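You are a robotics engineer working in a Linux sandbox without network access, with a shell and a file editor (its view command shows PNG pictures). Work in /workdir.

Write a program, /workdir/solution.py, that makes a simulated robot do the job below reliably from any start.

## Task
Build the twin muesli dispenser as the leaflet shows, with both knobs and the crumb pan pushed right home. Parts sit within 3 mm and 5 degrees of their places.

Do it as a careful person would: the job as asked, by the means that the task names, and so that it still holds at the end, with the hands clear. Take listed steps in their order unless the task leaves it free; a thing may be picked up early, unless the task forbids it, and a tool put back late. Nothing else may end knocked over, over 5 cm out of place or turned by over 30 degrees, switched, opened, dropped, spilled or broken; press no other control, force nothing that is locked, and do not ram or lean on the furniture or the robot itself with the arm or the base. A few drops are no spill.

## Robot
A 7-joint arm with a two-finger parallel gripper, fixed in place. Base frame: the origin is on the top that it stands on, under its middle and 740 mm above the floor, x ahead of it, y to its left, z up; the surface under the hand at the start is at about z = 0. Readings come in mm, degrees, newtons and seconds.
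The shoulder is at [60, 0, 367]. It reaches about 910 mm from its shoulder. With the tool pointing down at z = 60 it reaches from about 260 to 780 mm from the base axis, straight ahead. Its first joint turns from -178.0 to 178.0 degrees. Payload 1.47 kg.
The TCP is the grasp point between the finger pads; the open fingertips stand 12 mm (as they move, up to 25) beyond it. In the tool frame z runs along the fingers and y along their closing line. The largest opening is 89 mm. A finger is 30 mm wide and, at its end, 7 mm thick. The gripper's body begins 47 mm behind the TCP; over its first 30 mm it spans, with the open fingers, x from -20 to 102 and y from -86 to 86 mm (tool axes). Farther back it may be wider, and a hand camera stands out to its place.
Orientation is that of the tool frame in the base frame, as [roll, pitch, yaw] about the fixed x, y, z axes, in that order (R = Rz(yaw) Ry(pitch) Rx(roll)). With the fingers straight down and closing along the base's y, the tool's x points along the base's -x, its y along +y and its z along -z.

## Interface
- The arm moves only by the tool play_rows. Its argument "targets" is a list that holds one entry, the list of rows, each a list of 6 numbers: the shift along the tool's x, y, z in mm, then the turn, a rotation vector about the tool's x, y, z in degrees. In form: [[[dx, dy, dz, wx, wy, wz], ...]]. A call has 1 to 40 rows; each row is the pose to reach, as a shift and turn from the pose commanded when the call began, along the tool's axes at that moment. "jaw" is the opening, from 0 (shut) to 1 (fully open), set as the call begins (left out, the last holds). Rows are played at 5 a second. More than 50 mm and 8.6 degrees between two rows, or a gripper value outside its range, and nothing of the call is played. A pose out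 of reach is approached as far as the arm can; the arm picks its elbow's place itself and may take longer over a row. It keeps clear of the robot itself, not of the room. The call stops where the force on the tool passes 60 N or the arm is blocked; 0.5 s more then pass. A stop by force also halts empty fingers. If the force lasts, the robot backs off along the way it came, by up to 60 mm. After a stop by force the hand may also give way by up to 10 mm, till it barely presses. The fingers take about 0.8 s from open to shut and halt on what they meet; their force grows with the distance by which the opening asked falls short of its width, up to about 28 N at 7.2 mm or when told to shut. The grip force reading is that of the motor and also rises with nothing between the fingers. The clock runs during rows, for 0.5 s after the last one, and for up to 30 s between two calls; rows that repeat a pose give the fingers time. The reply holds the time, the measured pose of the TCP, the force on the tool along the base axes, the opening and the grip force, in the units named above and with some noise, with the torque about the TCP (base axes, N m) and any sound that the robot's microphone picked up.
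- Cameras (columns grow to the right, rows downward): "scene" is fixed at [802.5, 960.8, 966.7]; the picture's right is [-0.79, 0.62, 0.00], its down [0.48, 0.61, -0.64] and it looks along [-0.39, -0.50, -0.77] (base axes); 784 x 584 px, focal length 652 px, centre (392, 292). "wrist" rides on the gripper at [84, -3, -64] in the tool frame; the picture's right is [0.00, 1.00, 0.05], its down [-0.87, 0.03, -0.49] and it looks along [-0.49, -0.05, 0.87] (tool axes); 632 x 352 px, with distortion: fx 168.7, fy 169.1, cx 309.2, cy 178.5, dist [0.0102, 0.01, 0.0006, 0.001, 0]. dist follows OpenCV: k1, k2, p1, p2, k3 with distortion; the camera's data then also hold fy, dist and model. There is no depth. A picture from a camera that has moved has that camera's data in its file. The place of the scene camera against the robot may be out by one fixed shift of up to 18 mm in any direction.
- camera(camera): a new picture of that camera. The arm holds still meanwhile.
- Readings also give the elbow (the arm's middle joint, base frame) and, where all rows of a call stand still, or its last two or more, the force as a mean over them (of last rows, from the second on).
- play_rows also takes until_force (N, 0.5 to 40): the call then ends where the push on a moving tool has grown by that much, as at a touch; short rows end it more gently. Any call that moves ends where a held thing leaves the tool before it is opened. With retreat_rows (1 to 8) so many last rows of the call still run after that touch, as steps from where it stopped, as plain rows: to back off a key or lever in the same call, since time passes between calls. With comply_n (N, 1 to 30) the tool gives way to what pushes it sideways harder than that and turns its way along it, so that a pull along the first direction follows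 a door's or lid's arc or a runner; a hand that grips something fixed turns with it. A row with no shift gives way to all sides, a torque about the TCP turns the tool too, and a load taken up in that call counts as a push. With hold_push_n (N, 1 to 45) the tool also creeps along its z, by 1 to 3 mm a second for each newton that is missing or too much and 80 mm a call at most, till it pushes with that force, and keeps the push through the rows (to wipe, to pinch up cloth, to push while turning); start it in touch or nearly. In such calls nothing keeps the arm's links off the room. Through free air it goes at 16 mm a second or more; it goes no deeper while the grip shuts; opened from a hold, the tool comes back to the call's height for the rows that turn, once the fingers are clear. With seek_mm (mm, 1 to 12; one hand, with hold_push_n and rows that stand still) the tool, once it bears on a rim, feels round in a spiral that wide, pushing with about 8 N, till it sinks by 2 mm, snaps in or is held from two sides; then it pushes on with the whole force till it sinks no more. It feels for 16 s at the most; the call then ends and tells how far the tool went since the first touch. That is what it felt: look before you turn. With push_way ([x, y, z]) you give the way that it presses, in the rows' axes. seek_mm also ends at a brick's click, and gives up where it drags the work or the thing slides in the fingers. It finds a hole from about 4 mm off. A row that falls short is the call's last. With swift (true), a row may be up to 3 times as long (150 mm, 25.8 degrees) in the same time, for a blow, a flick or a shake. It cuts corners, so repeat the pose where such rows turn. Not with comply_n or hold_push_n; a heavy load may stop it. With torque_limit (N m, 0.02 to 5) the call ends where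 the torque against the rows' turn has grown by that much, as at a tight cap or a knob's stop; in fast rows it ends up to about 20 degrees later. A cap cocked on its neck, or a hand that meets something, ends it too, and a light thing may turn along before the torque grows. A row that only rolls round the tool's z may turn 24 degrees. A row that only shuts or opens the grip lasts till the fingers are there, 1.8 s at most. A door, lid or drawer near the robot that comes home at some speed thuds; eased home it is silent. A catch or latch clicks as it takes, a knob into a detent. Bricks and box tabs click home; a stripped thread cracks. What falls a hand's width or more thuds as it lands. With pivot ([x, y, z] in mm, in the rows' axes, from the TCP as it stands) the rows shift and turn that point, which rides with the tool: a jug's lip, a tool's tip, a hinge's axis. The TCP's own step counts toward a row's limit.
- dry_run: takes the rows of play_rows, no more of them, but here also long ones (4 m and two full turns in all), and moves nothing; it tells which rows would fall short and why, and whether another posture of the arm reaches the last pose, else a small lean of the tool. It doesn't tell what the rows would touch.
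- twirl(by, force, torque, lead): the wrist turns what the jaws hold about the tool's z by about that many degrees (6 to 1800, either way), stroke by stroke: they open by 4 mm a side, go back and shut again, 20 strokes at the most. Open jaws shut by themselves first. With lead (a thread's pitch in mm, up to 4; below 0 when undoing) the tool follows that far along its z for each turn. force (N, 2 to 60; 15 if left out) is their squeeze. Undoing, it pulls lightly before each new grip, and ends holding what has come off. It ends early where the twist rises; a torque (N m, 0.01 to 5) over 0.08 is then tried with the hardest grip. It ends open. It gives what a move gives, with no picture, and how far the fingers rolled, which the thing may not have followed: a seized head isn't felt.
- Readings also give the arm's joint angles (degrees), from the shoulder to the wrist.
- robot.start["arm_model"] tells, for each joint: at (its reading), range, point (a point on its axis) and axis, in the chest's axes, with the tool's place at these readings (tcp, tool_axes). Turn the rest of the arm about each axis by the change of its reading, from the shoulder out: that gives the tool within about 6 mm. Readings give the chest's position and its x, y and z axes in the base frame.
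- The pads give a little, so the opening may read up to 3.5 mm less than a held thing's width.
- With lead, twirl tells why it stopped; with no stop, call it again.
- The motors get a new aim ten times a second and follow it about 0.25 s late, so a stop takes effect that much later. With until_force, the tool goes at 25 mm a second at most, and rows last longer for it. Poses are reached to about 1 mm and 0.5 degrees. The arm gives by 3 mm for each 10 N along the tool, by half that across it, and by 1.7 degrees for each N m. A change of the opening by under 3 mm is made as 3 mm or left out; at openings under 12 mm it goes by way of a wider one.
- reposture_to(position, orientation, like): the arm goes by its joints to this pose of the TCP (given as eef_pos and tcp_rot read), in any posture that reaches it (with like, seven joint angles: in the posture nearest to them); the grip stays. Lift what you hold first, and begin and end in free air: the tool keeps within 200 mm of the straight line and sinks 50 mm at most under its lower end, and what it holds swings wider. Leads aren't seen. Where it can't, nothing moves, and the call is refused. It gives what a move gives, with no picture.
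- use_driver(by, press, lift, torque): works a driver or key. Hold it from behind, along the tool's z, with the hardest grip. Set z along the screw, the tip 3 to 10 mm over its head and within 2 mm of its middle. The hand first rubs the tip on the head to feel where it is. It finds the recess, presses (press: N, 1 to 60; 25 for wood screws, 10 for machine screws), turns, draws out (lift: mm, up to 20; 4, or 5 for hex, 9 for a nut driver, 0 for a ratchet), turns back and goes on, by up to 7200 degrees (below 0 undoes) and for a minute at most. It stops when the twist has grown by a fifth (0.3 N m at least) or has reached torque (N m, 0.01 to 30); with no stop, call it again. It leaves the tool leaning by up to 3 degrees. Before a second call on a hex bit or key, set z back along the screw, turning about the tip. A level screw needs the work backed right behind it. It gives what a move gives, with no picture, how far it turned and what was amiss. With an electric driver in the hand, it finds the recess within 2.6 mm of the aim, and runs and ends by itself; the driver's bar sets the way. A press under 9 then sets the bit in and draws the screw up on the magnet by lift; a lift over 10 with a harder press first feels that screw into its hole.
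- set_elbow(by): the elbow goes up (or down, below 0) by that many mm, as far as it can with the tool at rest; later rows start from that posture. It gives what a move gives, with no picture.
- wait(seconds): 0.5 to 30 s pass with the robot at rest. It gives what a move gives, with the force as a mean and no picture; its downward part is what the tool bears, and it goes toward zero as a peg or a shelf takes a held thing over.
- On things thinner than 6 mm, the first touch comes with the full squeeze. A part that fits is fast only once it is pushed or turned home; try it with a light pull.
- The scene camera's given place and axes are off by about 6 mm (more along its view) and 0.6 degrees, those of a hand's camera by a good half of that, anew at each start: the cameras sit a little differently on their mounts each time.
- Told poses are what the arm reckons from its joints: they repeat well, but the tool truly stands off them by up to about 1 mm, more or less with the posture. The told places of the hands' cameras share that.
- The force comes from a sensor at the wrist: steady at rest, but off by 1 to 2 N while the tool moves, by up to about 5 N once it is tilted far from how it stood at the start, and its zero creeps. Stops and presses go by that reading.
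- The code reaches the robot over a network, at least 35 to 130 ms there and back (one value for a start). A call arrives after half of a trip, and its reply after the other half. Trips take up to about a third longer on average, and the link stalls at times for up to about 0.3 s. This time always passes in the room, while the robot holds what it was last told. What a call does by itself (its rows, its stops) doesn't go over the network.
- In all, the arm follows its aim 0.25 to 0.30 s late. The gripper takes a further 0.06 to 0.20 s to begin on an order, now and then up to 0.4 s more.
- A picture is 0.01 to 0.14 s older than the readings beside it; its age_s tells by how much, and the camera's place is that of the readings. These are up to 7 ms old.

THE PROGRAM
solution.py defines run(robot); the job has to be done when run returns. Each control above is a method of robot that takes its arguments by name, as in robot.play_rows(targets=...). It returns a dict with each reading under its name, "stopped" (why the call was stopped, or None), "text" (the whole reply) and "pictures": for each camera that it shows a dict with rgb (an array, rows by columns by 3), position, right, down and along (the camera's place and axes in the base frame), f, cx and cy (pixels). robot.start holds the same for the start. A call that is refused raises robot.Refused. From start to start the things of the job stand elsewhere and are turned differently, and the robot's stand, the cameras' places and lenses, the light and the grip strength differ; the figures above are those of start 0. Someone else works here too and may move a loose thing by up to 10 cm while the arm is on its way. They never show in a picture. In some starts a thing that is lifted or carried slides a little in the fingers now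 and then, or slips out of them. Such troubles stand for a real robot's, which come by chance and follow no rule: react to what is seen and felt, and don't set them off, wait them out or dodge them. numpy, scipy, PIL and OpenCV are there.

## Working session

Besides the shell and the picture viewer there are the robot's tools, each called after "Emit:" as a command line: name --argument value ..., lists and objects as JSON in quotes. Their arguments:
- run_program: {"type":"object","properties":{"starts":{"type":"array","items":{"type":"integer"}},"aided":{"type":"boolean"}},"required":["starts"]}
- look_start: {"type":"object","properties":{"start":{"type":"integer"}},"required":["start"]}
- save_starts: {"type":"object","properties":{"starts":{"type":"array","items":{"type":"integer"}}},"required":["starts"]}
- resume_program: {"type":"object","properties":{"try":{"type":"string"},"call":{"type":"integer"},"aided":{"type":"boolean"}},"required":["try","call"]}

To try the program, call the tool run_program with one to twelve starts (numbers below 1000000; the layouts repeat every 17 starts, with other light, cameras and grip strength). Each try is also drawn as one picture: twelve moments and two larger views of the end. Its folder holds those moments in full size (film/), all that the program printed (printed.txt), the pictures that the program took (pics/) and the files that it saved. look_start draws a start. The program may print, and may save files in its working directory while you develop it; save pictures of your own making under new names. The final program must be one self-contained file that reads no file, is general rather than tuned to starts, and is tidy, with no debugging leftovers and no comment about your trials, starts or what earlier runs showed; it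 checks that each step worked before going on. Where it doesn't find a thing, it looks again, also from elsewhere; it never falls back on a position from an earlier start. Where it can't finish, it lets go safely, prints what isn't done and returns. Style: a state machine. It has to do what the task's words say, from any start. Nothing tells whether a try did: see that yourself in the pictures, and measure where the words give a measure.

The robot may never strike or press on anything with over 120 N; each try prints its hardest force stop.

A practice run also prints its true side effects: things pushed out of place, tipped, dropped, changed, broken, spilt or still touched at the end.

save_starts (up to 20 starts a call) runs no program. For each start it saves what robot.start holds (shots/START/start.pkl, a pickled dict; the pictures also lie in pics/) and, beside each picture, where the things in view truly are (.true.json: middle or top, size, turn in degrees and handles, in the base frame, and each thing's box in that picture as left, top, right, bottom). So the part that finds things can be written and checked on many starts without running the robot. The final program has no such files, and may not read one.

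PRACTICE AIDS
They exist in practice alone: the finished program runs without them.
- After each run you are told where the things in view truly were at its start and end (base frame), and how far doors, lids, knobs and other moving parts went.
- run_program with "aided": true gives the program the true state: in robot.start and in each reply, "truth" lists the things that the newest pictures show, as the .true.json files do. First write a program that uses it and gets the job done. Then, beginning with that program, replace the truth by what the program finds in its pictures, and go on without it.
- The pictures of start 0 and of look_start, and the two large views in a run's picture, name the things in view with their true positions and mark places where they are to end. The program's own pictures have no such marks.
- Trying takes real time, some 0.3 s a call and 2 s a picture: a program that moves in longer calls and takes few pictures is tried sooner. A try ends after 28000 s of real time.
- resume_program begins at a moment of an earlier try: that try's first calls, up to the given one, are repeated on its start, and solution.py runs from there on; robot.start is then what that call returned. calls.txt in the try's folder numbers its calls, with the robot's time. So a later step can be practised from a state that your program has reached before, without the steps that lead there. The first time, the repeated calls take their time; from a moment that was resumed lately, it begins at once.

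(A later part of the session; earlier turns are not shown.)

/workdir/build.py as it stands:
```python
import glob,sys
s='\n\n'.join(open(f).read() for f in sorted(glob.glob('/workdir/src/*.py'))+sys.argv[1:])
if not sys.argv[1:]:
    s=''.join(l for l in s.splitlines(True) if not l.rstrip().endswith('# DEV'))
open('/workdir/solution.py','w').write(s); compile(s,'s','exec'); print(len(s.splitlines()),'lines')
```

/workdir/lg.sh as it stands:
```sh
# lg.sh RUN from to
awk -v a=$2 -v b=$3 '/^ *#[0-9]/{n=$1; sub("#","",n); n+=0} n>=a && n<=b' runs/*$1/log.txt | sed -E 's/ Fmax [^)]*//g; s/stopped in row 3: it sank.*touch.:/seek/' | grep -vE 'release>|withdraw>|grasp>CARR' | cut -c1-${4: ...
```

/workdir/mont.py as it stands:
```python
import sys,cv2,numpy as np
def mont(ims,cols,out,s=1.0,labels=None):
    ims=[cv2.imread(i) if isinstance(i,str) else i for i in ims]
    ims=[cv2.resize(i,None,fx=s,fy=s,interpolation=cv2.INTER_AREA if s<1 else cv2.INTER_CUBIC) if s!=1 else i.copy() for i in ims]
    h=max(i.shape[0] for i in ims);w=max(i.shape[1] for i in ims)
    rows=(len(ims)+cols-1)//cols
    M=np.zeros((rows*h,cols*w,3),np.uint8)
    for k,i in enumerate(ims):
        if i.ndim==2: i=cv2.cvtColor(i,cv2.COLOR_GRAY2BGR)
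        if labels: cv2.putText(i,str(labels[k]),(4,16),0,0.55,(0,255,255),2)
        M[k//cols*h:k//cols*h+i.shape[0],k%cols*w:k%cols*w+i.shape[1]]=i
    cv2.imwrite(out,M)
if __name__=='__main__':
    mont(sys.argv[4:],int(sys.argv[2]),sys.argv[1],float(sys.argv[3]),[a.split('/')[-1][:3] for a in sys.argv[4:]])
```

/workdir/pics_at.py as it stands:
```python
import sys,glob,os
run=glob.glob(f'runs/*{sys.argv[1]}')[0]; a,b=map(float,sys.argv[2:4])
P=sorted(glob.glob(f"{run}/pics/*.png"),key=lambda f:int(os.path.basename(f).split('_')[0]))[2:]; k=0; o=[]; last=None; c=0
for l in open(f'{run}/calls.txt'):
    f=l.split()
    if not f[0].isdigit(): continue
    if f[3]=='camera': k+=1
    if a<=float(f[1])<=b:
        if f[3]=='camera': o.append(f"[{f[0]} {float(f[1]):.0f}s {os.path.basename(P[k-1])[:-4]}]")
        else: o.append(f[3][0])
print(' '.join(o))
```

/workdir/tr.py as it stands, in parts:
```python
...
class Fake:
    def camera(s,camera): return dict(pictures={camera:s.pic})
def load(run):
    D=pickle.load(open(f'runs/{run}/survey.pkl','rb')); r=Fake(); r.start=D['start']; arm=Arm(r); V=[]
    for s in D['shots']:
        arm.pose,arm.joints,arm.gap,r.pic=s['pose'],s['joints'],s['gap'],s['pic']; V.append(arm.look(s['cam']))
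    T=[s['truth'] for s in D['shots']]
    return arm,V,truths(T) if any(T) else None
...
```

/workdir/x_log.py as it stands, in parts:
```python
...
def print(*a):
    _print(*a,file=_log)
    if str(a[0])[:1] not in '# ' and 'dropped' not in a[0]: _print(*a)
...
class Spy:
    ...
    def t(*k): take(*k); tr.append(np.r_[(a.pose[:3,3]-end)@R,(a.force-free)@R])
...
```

Emit:
run_program --starts '[143,78,98,76]' --aided true

```text
start 143: the program ran to its end; ended at 233 s after 125 calls; force stops 0; side effects: none; picture: runs/064_start143/film.png
truly, at the start (base frame, mm): crumb pan middle [528.0, 56.0, 14.0], turned 76.0 degrees; muesli tag middle [549.0, 300.0, 24.0], turned 71.0 degrees; chute middle [208.0, -152.0, 42.0], turned 18.0 degrees; paddle wheel middle [338.0, -112.0, 17.0], turned 73.0 degrees; portion knob middle [410.0, -160.0, 18.0], turned 75.0 degrees; hopper middle [153.0, -251.0, 77.0], turned 81.0 degrees; hopper lid middle [344.0, -367.0, 13.0], turned -115.0 degrees; granola tag middle [458.0, -115.0, 24.0], turned 68.0 degrees; chute middle [297.0, 310.0, 42.0], turned -150.0 degrees; paddle wheel middle [404.0, 323.0, 17.0], turned 86.0 degrees; portion knob middle [515.0, 256.0, 18.0], turned 69.0 degrees; hopper middle [386.0, 561.0, 69.0], turned 70.0 degrees; hopper lid middle [549.0, 484.0, 13.0], turned 169.0 degrees; leaflet middle [174.0, 532.0, 138.0], turned 74.0 degrees; hopper holder middle [369.0, 463.0, 8.0], turned 55.0 degrees; dispenser stand middle [332.0, 92.0, 63.0], turned 75.0 degrees
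truly, at the end (base frame, mm): crumb pan middle [327.0, 92.0, 24.0], turned 75.0 degrees; muesli tag middle [549.0, 300.0, 24.0], turned 71.0 degrees; chute middle [208.0, -152.0, 42.0], turned 18.0 degrees; paddle wheel middle [338.0, -112.0, 17.0], turned 73.0 degrees; portion knob middle [410.0, -160.0, 18.0], turned 75.0 degrees; hopper middle [153.0, -251.0, 77.0], turned 81.0 degrees; hopper lid middle [344.0, -367.0, 13.0], turned -115.0 degrees; granola tag middle [458.0, -115.0, 24.0], turned 68.0 degrees; chute middle [297.0, 310.0, 42.0], turned -150.0 degrees; paddle wheel middle [404.0, 323.0, 17.0], turned 86.0 degrees; portion knob middle [515.0, 256.0, 18.0], turned 69.0 degrees; hopper middle [386.0, 561.0, 69.0], turned 70.0 degrees; hopper lid middle [549.0, 484.0, 13.0], turned 169.0 degrees; dispenser stand middle [332.0, 92.0, 63.0], turned 75.0 degrees; parts rest middle [421.0, -124.0, 8.0], turned 75.0 degrees; parts rest middle [544.0, 284.0, 8.0], turned 64.0 degrees
END mem 560

start 78: the program ran to its end; ended at 226 s after 131 calls; force stops 0; side effects: none; picture: runs/064_start78/film.png
truly, at the start (base frame, mm): crumb pan middle [448.0, -126.0, 18.0], turned 63.0 degrees; muesli tag middle [621.0, 38.0, 29.0], turned -145.0 degrees; chute middle [138.0, -219.0, 48.0], turned 0.0 degrees; paddle wheel middle [229.0, -226.0, 20.0], turned 67.0 degrees; portion knob middle [547.0, 227.0, 22.0], turned -4.0 degrees; hopper middle [17.0, -271.0, 85.0], turned 72.0 degrees; hopper lid middle [234.0, -406.0, 16.0], turned -7.0 degrees; granola tag middle [614.0, 212.0, 29.0], turned 177.0 degrees; chute middle [350.0, 258.0, 48.0], turned -27.0 degrees; paddle wheel middle [496.0, 154.0, 20.0], turned 37.0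 degrees; portion knob middle [537.0, 24.0, 22.0], turned 55.0 degrees; hopper middle [446.0, 408.0, 76.0], turned 163.0 degrees; hopper lid middle [330.0, -283.0, 16.0], turned -119.0 degrees; dispenser stand middle [295.0, -21.0, 70.0], turned 60.0 degrees; hopper holder middle [466.0, 302.0, 11.0], turned -120.0 degrees; parts rest middle [577.0, 40.0, 11.0], turned 45.0 degrees
truly, at the end (base frame, mm): crumb pan middle [289.0, -19.0, 28.0], turned 60.0 degrees; muesli tag middle [621.0, 38.0, 29.0], turned -145.0 degrees; chute middle [138.0, -219.0, 48.0], turned 0.0 degrees; paddle wheel middle [229.0, -226.0, 20.0], turned 67.0 degrees; portion knob middle [547.0, 227.0, 22.0], turned -4.0 degrees; hopper middle [17.0, -271.0, 85.0], turned 72.0 degrees; hopper lid middle [234.0, -406.0, 16.0], turned -7.0 degrees; granola tag middle [614.0, 212.0, 29.0], turned 177.0 degrees; chute middle [350.0, 258.0, 48.0], turned -27.0 degrees; paddle wheel middle [496.0, 154.0, 20.0], turned 37.0 degrees; portion knob middle [537.0, 24.0, 22.0], turned 55.0 degrees; hopper middle [446.0, 408.0, 76.0], turned 163.0 degrees; hopper lid middle [330.0, -283.0, 16.0], turned -119.0 degrees; dispenser stand middle [295.0, -21.0, 70.0], turned 60.0 degrees; parts rest middle [577.0, 40.0, 11.0], turned 45.0 degrees; parts rest middle [586.0, 222.0, 11.0], turned -4.0 degrees
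END mem 588

start 98: the program ran to its end; ended at 230 s after 133 calls; force stops 0; side effects: none; picture: runs/064_start98/film.png
truly, at the start (base frame, mm): 
truly, at the end (base frame, mm): crumb pan middle [378.0, 6.0, 22.0], turned 50.0 degrees; muesli tag middle [402.0, -320.0, 23.0], turned -142.0 degrees; chute middle [189.0, -126.0, 42.0], turned 75.0 degrees; paddle wheel middle [268.0, -186.0, 14.0], turned 46.0 degrees; portion knob middle [350.0, -361.0, 16.0], turned 45.0 degrees; hopper middle [39.0, -433.0, 50.0], turned -84.0 degrees; hopper lid middle [256.0, -415.0, 10.0], turned 61.0 degrees; granola tag middle [673.0, 33.0, 23.0], turned -156.0 degrees; chute middle [463.0, 230.0, 42.0], turned -168.0 degrees; paddle wheel middle [579.0, 144.0, 14.0], turned 15.0 degrees; portion knob middle [612.0, 3.0, 16.0], turned 31.0 degrees; hopper middle [649.0, 404.0, 71.0], turned 109.0 degrees; hopper lid middle [699.0, 260.0, 10.0], turned 143.0 degrees; dispenser stand middle [382.0, 3.0, 64.0], turned 50.0 degrees; parts rest middle [648.0, 22.0, 5.0], turned 31.0 degrees; parts rest middle [380.0, -334.0, 5.0], turned 45.0 degrees
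END mem 535

start 76: the program ran to its end; ended at 237 s after 137 calls; force stops 0; side effects: none; picture: runs/064_start76/film.png
truly, at the start (base frame, mm): crumb pan middle [598.0, -23.0, 10.0], turned 40.0 degrees; muesli tag middle [277.0, -396.0, 20.0], turned 11.0 degrees; chute middle [295.0, 153.0, 38.0], turned -62.0 degrees; paddle wheel middle [259.0, -75.0, 12.0], turned 25.0 degrees; portion knob middle [449.0, -245.0, 14.0], turned 79.0 degrees; hopper middle [144.0, -306.0, 65.0], turned -44.0 degrees; hopper lid middle [694.0, 140.0, 8.0], turned -129.0 degrees; granola tag middle [472.0, -189.0, 20.0], turned 78.0 degrees; chute middle [507.0, 397.0, 38.0], turned -161.0 degrees; paddle wheel middle [618.0, 289.0, 12.0], turned 35.0 degrees; portion knob middle [223.0, -397.0, 14.0], turned 12.0 degrees; hopper middle [638.0, 501.0, 34.0], turned -132.0 degrees; hopper lid middle [839.0, 296.0, 8.0], turned 81.0 degrees; dispenser stand middle [449.0, 90.0, 59.0], turned 53.0 degrees; leaflet middle [431.0, 526.0, 117.0], turned 49.0 degrees; hopper holder middle [706.0, 352.0, 3.0], turned 50.0 degrees
truly, at the end (base frame, mm): crumb pan middle [445.0, 95.0, 20.0], turned 53.0 degrees; muesli tag middle [277.0, -396.0, 20.0], turned 11.0 degrees; chute middle [295.0, 153.0, 38.0], turned -62.0 degrees; paddle wheel middle [259.0, -75.0, 12.0], turned 25.0 degrees; portion knob middle [449.0, -245.0, 14.0], turned 79.0 degrees; hopper middle [144.0, -306.0, 65.0], turned -44.0 degrees; hopper lid middle [694.0, 140.0, 8.0], turned -129.0 degrees; granola tag middle [472.0, -189.0, 20.0], turned 78.0 degrees; chute middle [507.0, 397.0, 38.0], turned -161.0 degrees; paddle wheel middle [618.0, 289.0, 12.0], turned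 35.0 degrees; portion knob middle [223.0, -397.0, 14.0], turned 12.0 degrees; hopper middle [638.0, 501.0, 34.0], turned -132.0 degrees; hopper lid middle [839.0, 296.0, 8.0], turned 81.0 degrees; dispenser stand middle [448.0, 91.0, 59.0], turned 53.0 degrees; parts rest middle [458.0, -208.0, 3.0], turned 79.0 degrees; hopper holder middle [706.0, 352.0, 3.0], turned 50.0 degrees
APPROACH: the pan is not where it was
END mem 652
```

```bash
cd /workdir; for r in runs/064_*; do echo $r; grep -A20 "== crumb pan" $r/log.txt | grep -E "carry>|lower>|check>|push>|END" | sed -E 's/ Fmax [^)]*//g' | cut -c1-200; done
```

```text
runs/064_start143
#81 carry>LOWE  held[0,0.3,-0.2|50] stand[0,0.5,-0.3|58] held[0,0.5,-0.1|50] stand[-0.1,-0.1,0.1|54] stand[0,0,0|41]
#95 lower>RELE  creep(-0.3)
#122 push>CHEC  stand[0,0,0|47] creep(0.7)
#124 check>CHOO  stand[0.2,0.1,0.1|62] seated[-0.5,-0.8,1.5,1.6,-0.2,0.1|55]
END mem 560
runs/064_start76
#95 carry>LOWE  held[0,3.6,0|58] stand[-0.3,0,0|61] held[0,0.9,-0.9|51] stand[-0.1,0.2,0.1|61] stand[-0.1,1.6,0.1|52]
#107 lower>RELE  creep(0.9)
#134 push>CHEC  stand[0.3,-0.8,-0.4|58] creep(0)
#136 check>CHOO  stand[0,0.7,0.2|67] seated[0.9,-0.9,1.4,1.8,-0.2,0.1|56]
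END mem 652
runs/064_start78
#88 carry>LOWE  held[0,-0.9,-0.4|59] stand[-0.3,0.6,-0.2|64] held[0,-0.7,-0.3|60] stand[-0.2,0.3,-0.2|61] stand[0,0,0|36]
#102 lower>RELE  creep(0.2)
#128 push>CHEC  stand[0,0,0|41] creep(1.7)
#130 check>CHOO  stand[0.5,0,0.1|70] seated[-0.3,-2.5,1.8,1.5,-0.1,-0.1|60]
END mem 588
runs/064_start98
#76 carry>LOWE  held[0,-0.6,0.6|49] stand[0.4,0.1,-0.1|69] held[0,-1.4,-0.1|57] stand[0.1,-0.1,0.1|68] stand[0,0,0|19]
#102 lower>RELE  creep(8.9) creep(7.7) creep(1.5)
#130 push>CHEC  stand[0,0,0|37] creep(-0.9)
#132 check>CHOO  stand[-0.2,2.1,0.1|70] seated[0.1,-0.2,1.8,1.7,-0.1,-0.3|59]
END mem 535
```

```bash
cd /workdir && python3 build.py && awk 'length>120' solution.py | wc -l && cp solution.py solution_v5.py.txt && rm -rf /tmp/src_v5 && cp -r src /tmp/src_v5
```

```text
2520 lines
0
```

Emit:
run_program --starts '[147,148,150,151]'

```text
start 147: the program ran to its end; ended at 1152 s after 812 calls; force stops 0; side effects: none; picture: runs/065_start147/film.png
truly, at the start (base frame, mm): crumb pan middle [460.0, 192.0, 13.0], turned 83.0 degrees; muesli tag middle [528.0, 1.0, 23.0], turned -86.0 degrees; chute middle [203.0, -23.0, 41.0], turned 79.0 degrees; paddle wheel middle [304.0, -45.0, 15.0], turned 103.0 degrees; portion knob middle [499.0, -70.0, 17.0], turned 98.0 degrees; hopper middle [279.0, -206.0, 77.0], turned -66.0 degrees; hopper lid middle [484.0, -196.0, 11.0], turned -94.0 degrees; granola tag middle [439.0, 434.0, 23.0], turned -69.0 degrees; chute middle [221.0, 670.0, 41.0], turned 128.0 degrees; paddle wheel middle [318.0, 443.0, 15.0], turned 57.0 degrees; portion knob middle [456.0, 348.0, 17.0], turned 161.0 degrees; hopper middle [148.0, 525.0, 69.0], turned 38.0 degrees; hopper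 lid middle [394.0, 637.0, 11.0], turned 69.0 degrees; dispenser stand middle [273.0, 192.0, 63.0], turned 89.0 degrees; parts rest middle [499.0, -32.0, 6.0], turned 93.0 degrees; parts rest middle [445.0, 410.0, 6.0], turned 92.0 degrees
truly, at the end (base frame, mm): crumb pan middle [268.0, 192.0, 23.0], turned 89.0 degrees; muesli tag middle [294.0, 66.0, 141.0], turned 89.0 degrees; chute middle [262.0, 125.0, 141.0], turned 88.0 degrees; paddle wheel middle [261.0, 125.0, 148.0], turned -92.0 degrees; portion knob middle [279.0, 259.0, 148.0], turned 89.0 degrees; hopper middle [264.0, 261.0, 247.0], turned 89.0 degrees; hopper lid middle [262.0, 125.0, 330.0], turned -92.0 degrees; granola tag middle [299.0, 317.0, 141.0], turned -91.0 degrees; chute middle [265.0, 260.0, 141.0], turned 89.0 degrees; paddle wheel middle [263.0, 259.0, 148.0], turned 89.0 degrees; portion knob middle [277.0, 124.0, 148.0], turned 88.0 degrees; hopper middle [262.0, 125.0, 247.0], turned 88.0 degrees; hopper lid middle [264.0, 261.0, 330.0], turned 88.0 degrees; dispenser stand middle [273.0, 192.0, 63.0], turned 89.0 degrees
The dispenser is built.

start 148: the program ran to its end; ended at 1345 s after 863 calls; force stops 0; side effects: none; picture: runs/065_start148/film.png
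truly, at the start (base frame, mm): crumb pan middle [442.0, 301.0, 14.0], turned 98.0 degrees; muesli tag middle [438.0, -143.0, 24.0], turned -150.0 degrees; chute middle [196.0, 51.0, 42.0], turned 90.0 degrees; paddle wheel middle [393.0, 81.0, 17.0], turned 90.0 degrees; portion knob middle [510.0, 94.0, 18.0], turned 115.0 degrees; hopper middle [224.0, -66.0, 77.0], turned -88.0 degrees; hopper lid middle [400.0, 483.0, 13.0], turned -97.0 degrees; granola tag middle [486.0, 145.0, 24.0], turned -67.0 degrees; chute middle [160.0, 517.0, 42.0], turned 152.0 degrees; paddle wheel middle [284.0, 512.0, 17.0], turned 95.0 degrees; portion knob middle [369.0, -132.0, 18.0], turned 19.0 degrees; hopper middle [172.0, 639.0, 68.0], turned 89.0 degrees; hopper lid middle [369.0, 636.0, 13.0], turned 82.0 degrees; parts rest middle [489.0, 126.0, 8.0], turned 120.0 degrees; parts rest middle [404.0, -122.0, 8.0], turned 19.0 degrees; dispenser stand middle [265.0, 304.0, 63.0], turned 96.0 degrees
truly, at the end (base frame, mm): crumb pan middle [258.0, 304.0, 24.0], turned 97.0 degrees; muesli tag middle [301.0, 186.0, 138.0], turned -83.0 degrees; chute middle [246.0, 368.0, 139.0], turned -83.0 degrees; paddle wheel middle [260.0, 238.0, 145.0], turned 97.0 degrees; portion knob middle [275.0, 240.0, 145.0], turned 97.0 degrees; hopper middle [246.0, 367.0, 241.0], turned -83.0 degrees; hopper lid middle [262.0, 237.0, 321.0], turned 97.0 degrees; granola tag middle [271.0, 428.0, 138.0], turned -83.0 degrees; chute middle [261.0, 239.0, 139.0], turned -83.0 degrees; paddle wheel middle [244.0, 368.0, 145.0], turned 97.0 degrees; portion knob middle [260.0, 370.0, 145.0], turned 97.0 degrees; hopper middle [261.0, 238.0, 241.0], turned 97.0 degrees; hopper lid middle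 [246.0, 367.0, 321.0], turned 97.0 degrees; dispenser stand middle [263.0, 304.0, 63.0], turned 97.0 degrees
CARRY: the stand or the part has shifted
CARRY: the stand or the part has shifted
GRASP: stopped in row 6: the held thing left the tool; the commanded pose is now the measured one
The dispenser is built.

start 150: the program ran to its end; ended at 1210 s after 814 calls; force stops 0; side effects: none; picture: runs/065_start150/film.png
truly, at the start (base frame, mm): crumb pan middle [479.0, 16.0, 16.0], turned 89.0 degrees; muesli tag middle [360.0, -341.0, 27.0], turned 84.0 degrees; chute middle [226.0, -139.0, 46.0], turned 40.0 degrees; paddle wheel middle [307.0, -125.0, 18.0], turned 87.0 degrees; portion knob middle [424.0, -224.0, 20.0], turned 80.0 degrees; hopper middle [219.0, -316.0, 75.0], turned -131.0 degrees; hopper lid middle [529.0, 257.0, 14.0], turned 58.0 degrees; granola tag middle [484.0, -155.0, 27.0], turned -114.0 degrees; chute middle [287.0, 391.0, 46.0], turned -52.0 degrees; paddle wheel middle [362.0, 331.0, 18.0], turned 74.0 degrees; portion knob middle [389.0, -278.0, 20.0], turned -96.0 degrees; hopper middle [427.0, 463.0, 84.0], turned -93.0 degrees; hopper lid middle [617.0, 520.0, 14.0], turned 170.0 degrees; leaflet middle [106.0, 485.0, 130.0], turned 77.0 degrees; hopper holder middle [427.0, 463.0, 9.0], turned 87.0 degrees
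truly, at the end (base frame, mm): crumb pan middle [301.0, 95.0, 26.0], turned 76.0 degrees; muesli tag middle [299.0, -40.0, 150.0], turned -104.0 degrees; chute middle [280.0, 29.0, 151.0], turned 76.0 degrees; paddle wheel middle [311.0, 166.0, 158.0], turned -104.0 degrees; portion knob middle [295.0, 24.0, 158.0], turned 76.0 degrees; hopper middle [280.0, 29.0, 262.0], turned -104.0 degrees; hopper lid middle [313.0, 166.0, 349.0], turned 75.0 degrees; granola tag middle [362.0, 217.0, 150.0], turned -104.0 degrees; chute middle [312.0, 166.0, 151.0], turned 76.0 degrees; paddle wheel middle [278.0, 28.0, 158.0], turned 76.0 degrees; portion knob middle [327.0, 162.0, 158.0], turned 76.0 degrees; hopper middle [312.0, 166.0, 262.0], turned -104.0 degrees; hopper lid middle [280.0, 28.0, 349.0], turned 76.0 degrees
The dispenser is built.

start 151: the program ran to its end; ended at 1589 s after 965 calls; force stops 0; side effects: none; picture: runs/065_start151/film.png
truly, at the start (base frame, mm): crumb pan middle [475.0, -279.0, 12.0], turned 22.0 degrees; muesli tag middle [283.0, -403.0, 22.0], turned -122.0 degrees; chute middle [-79.0, -355.0, 40.0], turned 89.0 degrees; paddle wheel middle [177.0, -301.0, 14.0], turned 56.0 degrees; portion knob middle [238.0, -437.0, 16.0], turned 41.0 degrees; hopper middle [27.0, -311.0, 76.0], turned -178.0 degrees; hopper lid middle [137.0, -485.0, 11.0], turned -45.0 degrees; granola tag middle [666.0, -155.0, 22.0], turned -132.0 degrees; chute middle [496.0, -8.0, 40.0], turned 95.0 degrees; paddle wheel middle [584.0, -92.0, 14.0], turned 39.0 degrees; portion knob middle [612.0, -197.0, 16.0], turned 43.0 degrees; hopper middle [655.0, 5.0, 67.0], turned -20.0 degrees; hopper lid middle [838.0,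 -34.0, 11.0], turned 84.0 degrees; leaflet middle [494.0, 302.0, 138.0], turned 34.0 degrees; dispenser stand middle [338.0, -146.0, 61.0], turned 34.0 degrees; hopper holder middle [596.0, 67.0, 6.0], turned 36.0 degrees
truly, at the end (base frame, mm): crumb pan middle [336.0, -142.0, 22.0], turned 34.0 degrees; muesli tag middle [248.0, -235.0, 139.0], turned -146.0 degrees; chute middle [278.0, -174.0, 139.0], turned -146.0 degrees; paddle wheel middle [386.0, -99.0, 146.0], turned -146.0 degrees; portion knob middle [287.0, -187.0, 145.0], turned 34.0 degrees; hopper middle [386.0, -100.0, 244.0], turned -146.0 degrees; hopper lid middle [385.0, -100.0, 326.0], turned -146.0 degrees; granola tag middle [456.0, -95.0, 139.0], turned -146.0 degrees; chute middle [387.0, -100.0, 139.0], turned -146.0 degrees; paddle wheel middle [278.0, -173.0, 146.0], turned -146.0 degrees; portion knob middle [395.0, -113.0, 145.0], turned 34.0 degrees; hopper middle [278.0, -174.0, 244.0], turned 34.0 degrees; hopper lid middle [278.0, -174.0, 326.0], turned -146.0 degrees; dispenser stand middle [338.0, -146.0, 61.0], turned 34.0 degrees
APPROACH: something has been moved
APPROACH: something has been moved
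APPROACH: something has been moved
APPROACH: something has been moved
APPROACH: something has been moved
APPROACH: the knob is not where it was
APPROACH: the lid is not where it was
GRASP: stopped in row 6: the held thing left the tool; the commanded pose is now the measured one
The dispenser is built.
```

```bash
cd /workdir && python3 judge.py <<'E'
147: s 273 192 63 89|pan 268 192 23 89|m 294 66 141 89|c 262 125 141 88|w 261 125 148 -92|k 279 259 148 89|h 264 261 247 89|l 262 125 330 -92|g 299 317 141 -91|c 265 260 141 89|w 263 259 148 89|k 277 124 148 88|h 262 125 247 88|l 264 261 330 88
148: s 263 304 63 97|pan 258 304 24 97|m 301 186 138 -83|c 246 368 139 -83|w 260 238 145 97|k 275 240 145 97|h 246 367 241 -83|l 262 237 321 97|g 271 428 138 -83|c 261 239 139 -83|w 244 368 145 97|k 260 370 145 97|h 261 238 241 97|l 246 367 321 97
150: S 306 94 68 76|pan 301 95 26 76|m 299 -40 150 -104|c 280 29 151 76|w 311 166 158 -104|k 295 24 158 76|h 280 29 262 -104|l 313 166 349 75|g 362 217 150 -104|c 312 166 151 76|w 278 28 158 76|k 327 162 158 76|h 312 166 262 -104|l 280 28 349 76
151: s 338 -146 61 34|pan 336 -142 22 34|m 248 -235 139 -146|c 278 -174 139 -146|w 386 -99 146 -146|k 287 -187 145 34|h 386 -100 244 -146|l 385 -100 326 -146|g 456 -95 139 -146|c 387 -100 139 -146|w 278 -173 146 -146|k 395 -113 145 34|h 278 -174 244 34|l 278 -174 326 -146
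E
grep -l "dispenser stand" shots/14/pics/*.true.json shots/14/*.true.json 2>/dev/null | head -1 | xargs -r python3 -c "
import json,sys
print([t for t in (lambda d:d if isinstance(d,list) else d.get('things',d))(json.load(open(sys.argv[1]))) if 'stand' in t['name']])" | cut -c1-300
```

```text
147 13 parts, scale 0.985, worst 1.9 mm, worst turn 1:
148 13 parts, scale 0.952, worst 2.0 mm, worst turn 0: w[1.1, 1.7, 0.1]
150 13 parts, scale 1.037, worst 1.9 mm, worst turn 1: w[-0.9, 1.5, 0.8]
151 13 parts, scale 0.978, worst 2.6 mm, worst turn 0: w[-0.4, 2.1, 0.9] l[-1.8, 1.8, 0.0] w[1.7, 1.6, 0.9]
[{'name': 'dispenser stand', 'centre': [306.0, 94.0, 68.0], 'size': [332.0, 176.0, 142.0], 'yaw': 76.0, 'tilt': 0, 'foot_top_z': [-3.0, 139.0], 'box': [286, 191, 502, 325]}]
```

View /workdir/runs/065_start151/film.png

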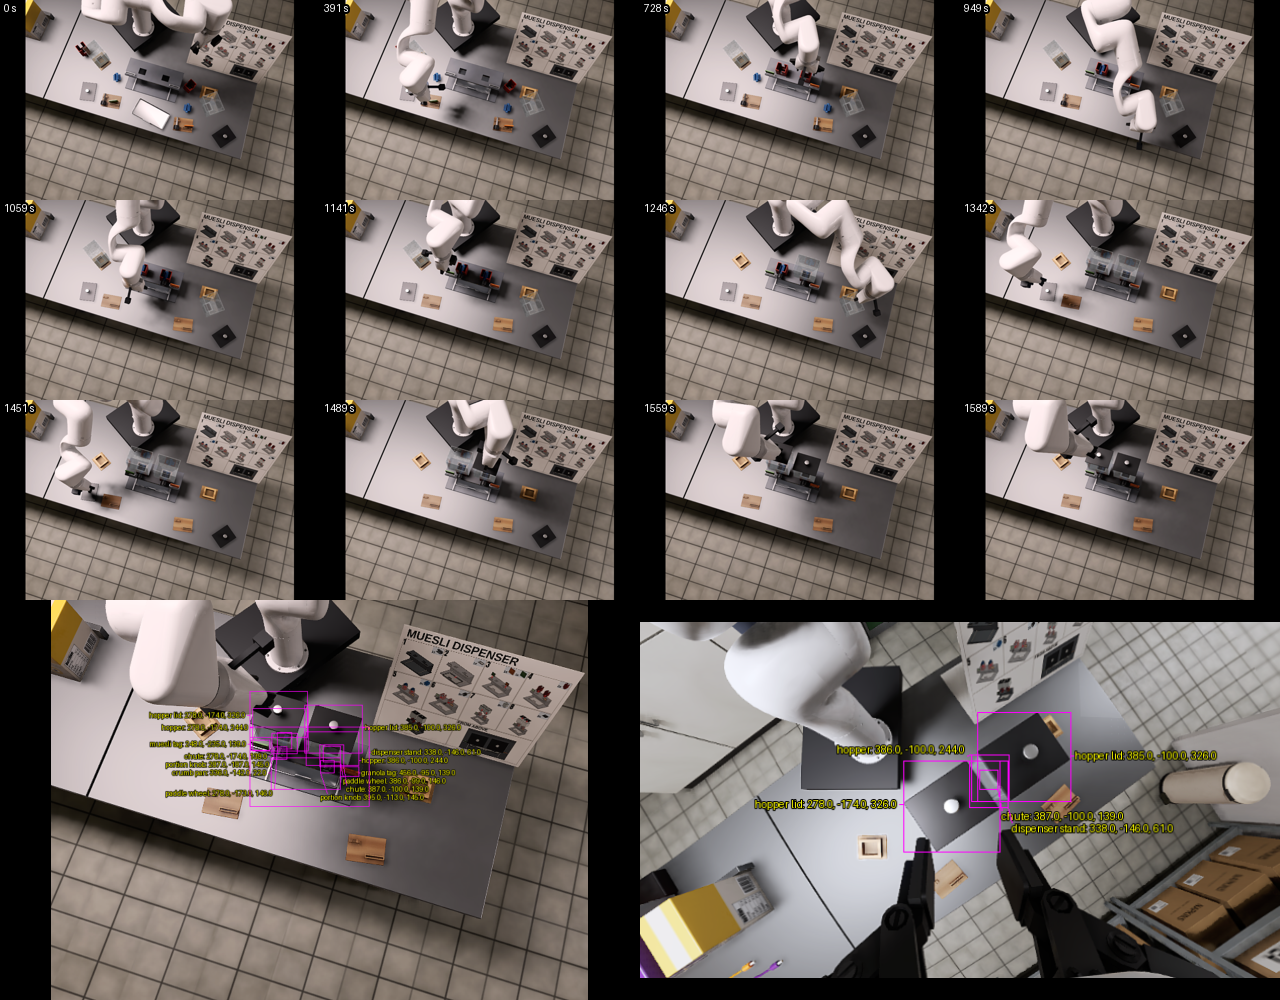

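Emit:
run_program --starts '[152,153,154,155]'

```text
start 152: the program ran to its end; ended at 1173 s after 871 calls; force stops 0; side effects: none; picture: runs/066_start152/film.png
truly, at the start (base frame, mm): crumb pan middle [558.0, 70.0, 18.0], turned 51.0 degrees; muesli tag middle [485.0, -71.0, 28.0], turned -113.0 degrees; chute middle [323.0, 295.0, 47.0], turned -59.0 degrees; paddle wheel middle [211.0, 26.0, 20.0], turned 53.0 degrees; portion knob middle [443.0, -136.0, 22.0], turned 68.0 degrees; hopper middle [265.0, -254.0, 74.0], turned 132.0 degrees; hopper lid middle [319.0, -153.0, 16.0], turned -40.0 degrees; granola tag middle [733.0, 247.0, 28.0], turned -138.0 degrees; chute middle [812.0, 303.0, 47.0], turned -106.0 degrees; paddle wheel middle [601.0, 351.0, 20.0], turned 40.0 degrees; portion knob middle [655.0, 237.0, 22.0], turned 43.0 degrees; hopper middle [668.0, 592.0, 74.0], turned 22.0 degrees; hopper lid middle [754.0, 404.0, 16.0], turned 32.0 degrees; dispenser stand middle [439.0, 190.0, 68.0], turned 52.0 degrees
truly, at the end (base frame, mm): crumb pan middle [436.0, 195.0, 28.0], turned 52.0 degrees; muesli tag middle [378.0, 76.0, 148.0], turned -128.0 degrees; chute middle [389.0, 143.0, 148.0], turned -129.0 degrees; paddle wheel middle [472.0, 251.0, 155.0], turned -128.0 degrees; portion knob middle [484.0, 241.0, 155.0], turned 52.0 degrees; hopper middle [473.0, 250.0, 256.0], turned -127.0 degrees; hopper lid middle [389.0, 143.0, 340.0], turned 51.0 degrees; granola tag middle [536.0, 276.0, 148.0], turned -128.0 degrees; chute middle [473.0, 250.0, 148.0], turned 52.0 degrees; paddle wheel middle [388.0, 144.0, 155.0], turned 51.0 degrees; portion knob middle [401.0, 134.0, 155.0], turned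 51.0 degrees; hopper middle [390.0, 143.0, 256.0], turned 51.0 degrees; hopper lid middle [473.0, 249.0, 340.0], turned 53.0 degrees
APPROACH: the pan is not where it was
The dispenser is built.

start 153: the program ran to its end; ended at 1131 s after 824 calls; force stops 0; side effects: none; picture: runs/066_start153/film.png
truly, at the start (base frame, mm): crumb pan middle [487.0, 317.0, 18.0], turned 94.0 degrees; muesli tag middle [508.0, 535.0, 29.0], turned -99.0 degrees; chute middle [187.0, 66.0, 48.0], turned 81.0 degrees; paddle wheel middle [311.0, 96.0, 20.0], turned 88.0 degrees; portion knob middle [404.0, -4.0, 22.0], turned -13.0 degrees; hopper middle [279.0, -138.0, 76.0], turned 178.0 degrees; hopper lid middle [491.0, 124.0, 16.0], turned -84.0 degrees; granola tag middle [454.0, -48.0, 29.0], turned 166.0 degrees; chute middle [152.0, 374.0, 48.0], turned -112.0 degrees; paddle wheel middle [370.0, 565.0, 20.0], turned 113.0 degrees; portion knob middle [471.0, 473.0, 22.0], turned 86.0 degrees; hopper middle [364.0, 784.0, 76.0], turned 178.0 degrees; hopper lid middle [526.0, 645.0, 16.0], turned 0.0 degrees; dispenser stand middle [300.0, 313.0, 70.0], turned 84.0 degrees; leaflet middle [52.0, 719.0, 133.0], turned 82.0 degrees
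truly, at the end (base frame, mm): crumb pan middle [295.0, 314.0, 28.0], turned 84.0 degrees; muesli tag middle [309.0, 180.0, 151.0], turned -96.0 degrees; chute middle [297.0, 384.0, 151.0], turned 84.0 degrees; paddle wheel middle [296.0, 384.0, 158.0], turned -97.0 degrees; portion knob middle [312.0, 382.0, 158.0], turned 83.0 degrees; hopper middle [296.0, 384.0, 261.0], turned -96.0 degrees; hopper lid middle [296.0, 384.0, 347.0], turned -96.0 degrees; granola tag middle [339.0, 440.0, 151.0], turned 84.0 degrees; chute middle [281.0, 244.0, 151.0], turned -96.0 degrees; paddle wheel middle [280.0, 245.0, 158.0], turned 84.0 degrees; portion knob middle [297.0, 243.0, 158.0], turned 84.0 degrees; hopper middle [281.0, 244.0, 261.0], turned -97.0 degrees; hopper lid middle [281.0, 244.0, 347.0], turned 83.0 degrees
CARRY: the stand or the part has shifted
CARRY: the stand or the part has shifted
The dispenser is built.

start 154: the program ran to its end; ended at 1202 s after 836 calls; force stops 0; side effects: none; picture: runs/066_start154/film.png
truly, at the start (base frame, mm): crumb pan middle [521.0, 262.0, 10.0], turned 84.0 degrees; muesli tag middle [511.0, 504.0, 21.0], turned 98.0 degrees; chute middle [145.0, 339.0, 39.0], turned 88.0 degrees; paddle wheel middle [396.0, 54.0, 13.0], turned 83.0 degrees; portion knob middle [474.0, 2.0, 14.0], turned 95.0 degrees; hopper middle [225.0, -8.0, 76.0], turned -89.0 degrees; hopper lid middle [385.0, -168.0, 9.0], turned 120.0 degrees; granola tag middle [508.0, 59.0, 21.0], turned 66.0 degrees; chute middle [256.0, 613.0, 39.0], turned 76.0 degrees; paddle wheel middle [418.0, 533.0, 13.0], turned 81.0 degrees; portion knob middle [506.0, 421.0, 14.0], turned 99.0 degrees; hopper middle [371.0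, 763.0, 67.0], turned 2.0 degrees; hopper lid middle [542.0, 678.0, 9.0], turned 35.0 degrees; dispenser stand middle [336.0, 313.0, 61.0], turned 84.0 degrees; hopper holder middle [225.0, -8.0, 4.0], turned 91.0 degrees; parts rest middle [504.0, 50.0, 4.0], turned 53.0 degrees
truly, at the end (base frame, mm): crumb pan middle [331.0, 314.0, 20.0], turned 84.0 degrees; muesli tag middle [347.0, 184.0, 140.0], turned 84.0 degrees; chute middle [333.0, 382.0, 140.0], turned 85.0 degrees; paddle wheel middle [318.0, 246.0, 147.0], turned 86.0 degrees; portion knob middle [348.0, 379.0, 147.0], turned 85.0 degrees; hopper middle [333.0, 382.0, 247.0], turned 84.0 degrees; hopper lid middle [319.0, 245.0, 331.0], turned 86.0 degrees; granola tag middle [371.0, 437.0, 140.0], turned 84.0 degrees; chute middle [319.0, 246.0, 140.0], turned 86.0 degrees; paddle wheel middle [332.0, 381.0, 147.0], turned 85.0 degrees; portion knob middle [334.0, 245.0, 147.0], turned 86.0 degrees; hopper middle [319.0, 246.0, 247.0], turned 86.0 degrees; hopper lid middle [332.0, 382.0, 331.0], turned -96.0 degrees
GRASP: stopped in row 8: the held thing left the tool; the commanded pose is now the measured one
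The dispenser is built.

start 155: the program ran to its end; ended at 981 s after 572 calls; force stops 0; side effects: mu tag b on the floor; picture: runs/066_start155/film.png
truly, at the start (base frame, mm): crumb pan middle [302.0, 413.0, 16.0], turned 124.0 degrees; muesli tag middle [227.0, 635.0, 26.0], turned -48.0 degrees; chute middle [236.0, 115.0, 44.0], turned 133.0 degrees; paddle wheel middle [329.0, 169.0, 18.0], turned 107.0 degrees; portion knob middle [537.0, -15.0, 20.0], turned 166.0 degrees; hopper middle [270.0, 2.0, 79.0], turned -58.0 degrees; hopper lid middle [448.0, 197.0, 15.0], turned 131.0 degrees; granola tag middle [475.0, 15.0, 26.0], turned -21.0 degrees; chute middle [22.0, 480.0, 44.0], turned -62.0 degrees; paddle wheel middle [112.0, 603.0, 18.0], turned 139.0 degrees; portion knob middle [274.0, 591.0, 20.0], turned 138.0 degrees; hopper middle [-45.0, 632.0, 70.0], turned 139.0 degrees; hopper lid middle [99.0, 753.0, 15.0], turned -86.0 degrees; dispenser stand middle [172.0, 335.0, 65.0], turned 123.0 degrees; leaflet middle [-234.0, 476.0, 135.0], turned 123.0 degrees; hopper holder middle [-104.0, 594.0, 10.0], turned -46.0 degrees
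truly, at the end (base frame, mm): crumb pan middle [167.0, 334.0, 26.0], turned 123.0 degrees; muesli tag middle [258.0, 244.0, 141.0], turned -57.0 degrees; chute middle [236.0, 115.0, 44.0], turned 133.0 degrees; paddle wheel middle [329.0, 168.0, 18.0], turned 106.0 degrees; portion knob middle [537.0, -14.0, 20.0], turned 164.0 degrees; hopper middle [270.0, 2.0, 79.0], turned -58.0 degrees; hopper lid middle [449.0, 197.0, 15.0], turned 131.0 degrees; chute middle [22.0, 480.0, 44.0], turned -62.0 degrees; paddle wheel middle [112.0, 603.0, 18.0], turned 139.0 degrees; portion knob middle [274.0, 591.0, 20.0], turned 138.0 degrees; hopper middle [-45.0, 632.0, 70.0], turned 139.0 degrees; hopper lid middle [99.0, 753.0, 15.0], turned -86.0 degrees; dispenser stand middle [172.0, 335.0, 65.0], turned 123.0 degrees; parts rest middle [248.0, 617.0, 10.0], turned 138.0 degrees; hopper holder middle [-104.0, 594.0, 10.0], turned -46.0 degrees; leaflet middle [-234.0, 476.0, 135.0], turned 123.0 degrees
CARRY: the stand or the part has shifted
LOWER: the pan meets nothing
LOWER: the pan meets nothing
LOWER: the pan meets nothing
LOWER: the pan meets nothing
CARRY: the stand or the part has shifted
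CARRY: the held thing left the tool; the commanded pose is now the measured one
CARRY: the held thing left the tool; the commanded pose is now the measured one
SEARCH: not found: granola tag
SEARCH: not found: granola tag
SEARCH: not found: granola tag
Not fitted: granola tag, left chute, right chute, left wheel, right wheel, left knob, right knob, left hopper, right hopper, left lid, right lid
```

```bash
cd /workdir && python3 judge.py <<'E'
152: S 439 190 68 52|pan 436 195 28 52|m 378 76 148 -128|c 389 143 148 -129|w 472 251 155 -128|k 484 241 155 52|h 473 250 256 -127|l 389 143 340 51|g 536 276 148 -128|c 473 250 148 52|w 388 144 155 51|k 401 134 155 51|h 390 143 256 51|l 473 249 340 53
153: S 300 313 70 84|pan 295 314 28 84|m 309 180 151 -96|c 297 384 151 84|w 296 384 158 -97|k 312 382 158 83|h 296 384 261 -96|l 296 384 347 -96|g 339 440 151 84|c 281 244 151 -96|w 280 245 158 84|k 297 243 158 84|h 281 244 261 -97|l 281 244 347 83
154: S 336 313 61 84|pan 331 314 20 84|m 347 184 140 84|c 333 382 140 85|w 318 246 147 86|k 348 379 147 85|h 333 382 247 84|l 319 245 331 86|g 371 437 140 84|c 319 246 140 86|w 332 381 147 85|k 334 245 147 86|h 319 246 247 86|l 332 382 331 -96
E
python3 pics_at.py 066_start155 120 720 | sed 's/_wrist/w/g; s/_scene/s/g; s/p p/pp/g; s/p p/pp/g'
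```

```text
152 13 parts, scale 1.004, worst 2.3 mm, worst turn 1: pan[1.9, -0.3, 1.2]
153 13 parts, scale 1.022, worst 1.5 mm, worst turn 1:
154 13 parts, scale 0.996, worst 1.7 mm, worst turn 2:
r p [58 128s 069w] [59 129s 070s] p [61 134s 072w] ppppp [67 141s 079w] ppp r [72 148s 085w] [73 148s 086s] p r [76 153s 089w] [77 153s 090s] pp [80 165s 094w] [81 165s 095s] ppppppppppppppppppppppp r [106 196s 123w] [107 196s 124s] pp [110 207s 128w] [111 207s 129s] ppppppppppppppppppppppp r [136 239s 156w] [137 240s 157s] p [139 248s 159w] [140 248s 160s] pppppppppppppppppppppppppp r [168 281s 190w] [169 281s 191s] p [171 289s 193w] [172 289s 194s] pppppppppppppppppppppppppp r [200 322s 224w] [201 322s 225s] p r [204 326s 228w] [205 326s 229s] p [207 335s 231w] [208 335s 232s] pppppppppppppppppp [227 356s 252w] p [229 358s 254w] [230 358s 255s] p r p [234 363s 259w] [235 363s 260s] p [237 368s 262w] ppppp [243 376s 268w] ppp r [248 382s 274w] [249 382s 275s] pp [252 388s 278w] [253 388s 279s] pppppppppppppp [268 406s 294w] pp r pppppppppppppppppppp [292 437s 320w] p [294 439s 322w] [295 439s 323s] r p [298 450s 326w] [299 450s 327s] p [301 456s 329w] ppppp [307 464s 335w] ppp r r [313 474s 341w] [314 474s 342s] p [316 477s 344w] [317 477s 345s] pppppppppppppppppppppppppppppppppp [352 515s 381w] p [354 518s 383w] p [356 519s 385w] [357 519s 386s] r p [360 524s 389w] [361 524s 390s] p [363 531s 392w] [364 531s 393s] pp [367 536s 396w] [368 536s 397s] ppp r pp r [376 553s 405w] r r r r [381 562s 410w] r [383 564s 413w] r [385 566s 415w] r r [388 572s 418w] r r [391 576s 421w] [392 576s 422s] r [394 577s 424w] r [396 580s 426w] r [398 581s 428w] r [400 583s 430w] [401 583s 431s] r [403 611s 433w] r [405 614s 436w] [406 614s 437s] r p [409 636s 440w] [410 636s 441s] p [412 642s 443w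] ppppp [418 649s 449w] [419 649s 450s] ppppppppp r r pp r r [435 684s 467w] r r r r [440 694s 472w] r [442 696s 474w] r [444 697s 476w] r r [447 703s 479w] r r [450 706s 482w] [451 706s 483s] r [453 708s 485w] r [455 711s 487w] r [457 712s 489w] r [459 714s 491w] [460 714s 492s]
```

View /workdir/runs/066_start155/film.png

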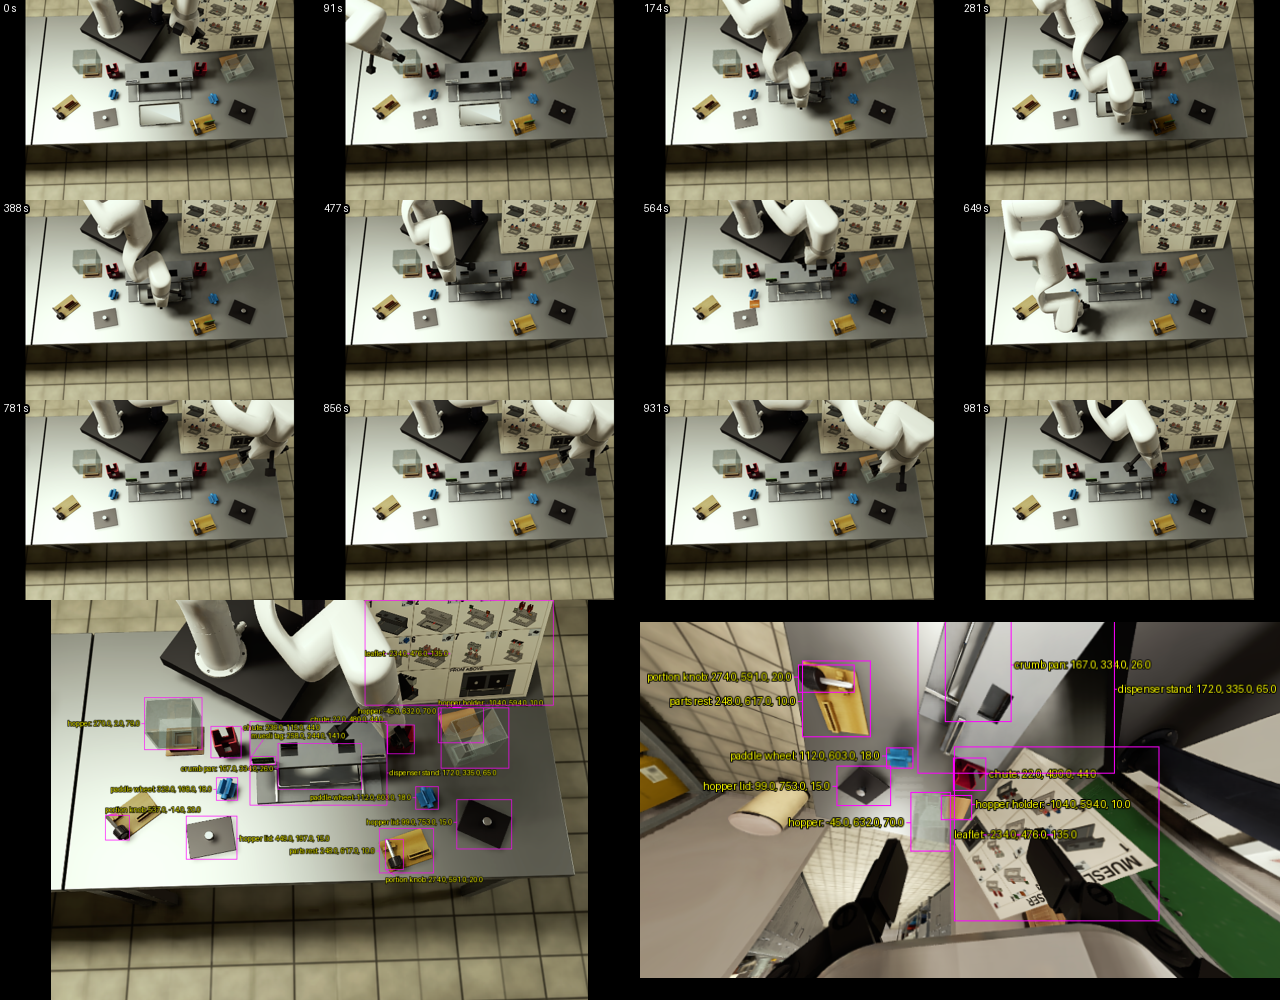

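```bash
cd /workdir && sed -n 419,436p runs/066_start155/calls.txt | tr '\n' ';'; cat > solution.py <<'E'
def run(robot):
    s=robot.start
    print({k:s[k] for k in s if k in('stopped','clock','eef_pos','tcp_rot','finger_gap','joint angles')}, s['text'][:300])
    for c in('scene','wrist'):
        o=robot.camera(camera=c); print([t for t in o.get('truth') or [] if 'granola' in t['name']])
E
export OMP_NUM_THREADS=1; python3 mont.py v/a.png 3 0.8 runs/066_start155/pics/{079,085,089,094,443,449}_wrist.png
```

```text
419 649.2 s camera;420 657.3 s play_rows;421 658.3 s play_rows;422 659.3 s play_rows;423 660.3 s play_rows;424 661.4 s play_rows;425 662.5 s play_rows;426 664.8 s play_rows;427 666.6 s play_rows;428 669.0 s play_rows;429 671.3 s reposture_to;430 673.0 s reposture_to;431 674.8 s play_rows;432 677.4 s play_rows;433 680.9 s reposture_to;434 684.2 s reposture_to;435 684.3 s camera;436 686.8 s reposture_to;
```

Emit:
resume_program --try "066_start155" --call 430 --aided true

```text
start 155: the program ran to its end; ended at 673 s after 2 calls; force stops 0; side effects: mu tag b on the floor; picture: runs/067_start155/film.png
truly, at the start (base frame, mm): crumb pan middle [302.0, 413.0, 16.0], turned 124.0 degrees; muesli tag middle [227.0, 635.0, 26.0], turned -48.0 degrees; chute middle [236.0, 115.0, 44.0], turned 133.0 degrees; paddle wheel middle [329.0, 169.0, 18.0], turned 107.0 degrees; portion knob middle [537.0, -15.0, 20.0], turned 166.0 degrees; hopper middle [270.0, 2.0, 79.0], turned -58.0 degrees; hopper lid middle [448.0, 197.0, 15.0], turned 131.0 degrees; granola tag middle [475.0, 15.0, 26.0], turned -21.0 degrees; chute middle [22.0, 480.0, 44.0], turned -62.0 degrees; paddle wheel middle [112.0, 603.0, 18.0], turned 139.0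 degrees; portion knob middle [274.0, 591.0, 20.0], turned 138.0 degrees; hopper middle [-45.0, 632.0, 70.0], turned 139.0 degrees; hopper lid middle [99.0, 753.0, 15.0], turned -86.0 degrees; dispenser stand middle [172.0, 335.0, 65.0], turned 123.0 degrees; leaflet middle [-234.0, 476.0, 135.0], turned 123.0 degrees; hopper holder middle [-104.0, 594.0, 10.0], turned -46.0 degrees
truly, at the end (base frame, mm): crumb pan middle [167.0, 334.0, 26.0], turned 123.0 degrees; muesli tag middle [258.0, 244.0, 141.0], turned -57.0 degrees; chute middle [236.0, 115.0, 44.0], turned 133.0 degrees; paddle wheel middle [329.0, 168.0, 18.0], turned 106.0 degrees; portion knob middle [537.0, -14.0, 20.0], turned 164.0 degrees; hopper middle [270.0, 2.0, 79.0], turned -58.0 degrees; hopper lid middle [449.0, 197.0, 15.0], turned 131.0 degrees; granola tag middle [629.0, 563.0, -710.0], turned -64.0 degrees; chute middle [22.0, 480.0, 44.0], turned -62.0 degrees; paddle wheel middle [112.0, 603.0, 18.0], turned 139.0 degrees; portion knob middle [274.0, 591.0, 20.0], turned 138.0 degrees; hopper middle [-45.0, 632.0, 70.0], turned 139.0 degrees; hopper lid middle [99.0, 753.0, 15.0], turned -86.0 degrees; dispenser stand middle [172.0, 335.0, 65.0], turned 123.0 degrees; parts rest middle [248.0, 617.0, 10.0], turned 138.0 degrees; hopper holder middle [-104.0, 594.0, 10.0], turned -46.0 degrees
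{'stopped': 'the held thing left the tool; the commanded pose is now the measured one', 'clock': 673.0, 'eef_pos': [224.5, 414.7, 221.2], 'tcp_rot': [-157.7, -22.6, 161.3], 'finger_gap': 11.5, 'joint angles': [56.6, 23.4, 4.0, 104.3, 14.9, 79.8, -111.4]} clock: 673.0
eef_pos: [224.5, 414.7, 221.2]
tcp_rot: [-157.7, -22.6, 161.3]
force: [-2.2, 1.9, -0.9]
wrist_torque: [-0.2, -0.13, 0.15]
finger_gap: 11.5
grip_force: 1.9
joint angles: [56.6, 23.4, 4.0, 104.3, 14.9, 79.8, -111.4]
elbow: [147.9, 139.1, 614.9]
chest position: [0.1, 0.2, 367.1]
chest axes
[{'name': 'granola tag', 'centre': [534.0, 576.0, -361.0], 'size': [48.0, 4.0, 43.0], 'yaw': 45.0, 'tilt': 147, 'foot_top_z': [-392.0, -331.0]}]
[{'name': 'granola tag', 'centre': [589.0, 606.0, -713.0], 'size': [48.0, 4.0, 43.0], 'yaw': 65.0, 'tilt': 92, 'foot_top_z': [-732.0, -695.0]}]
```

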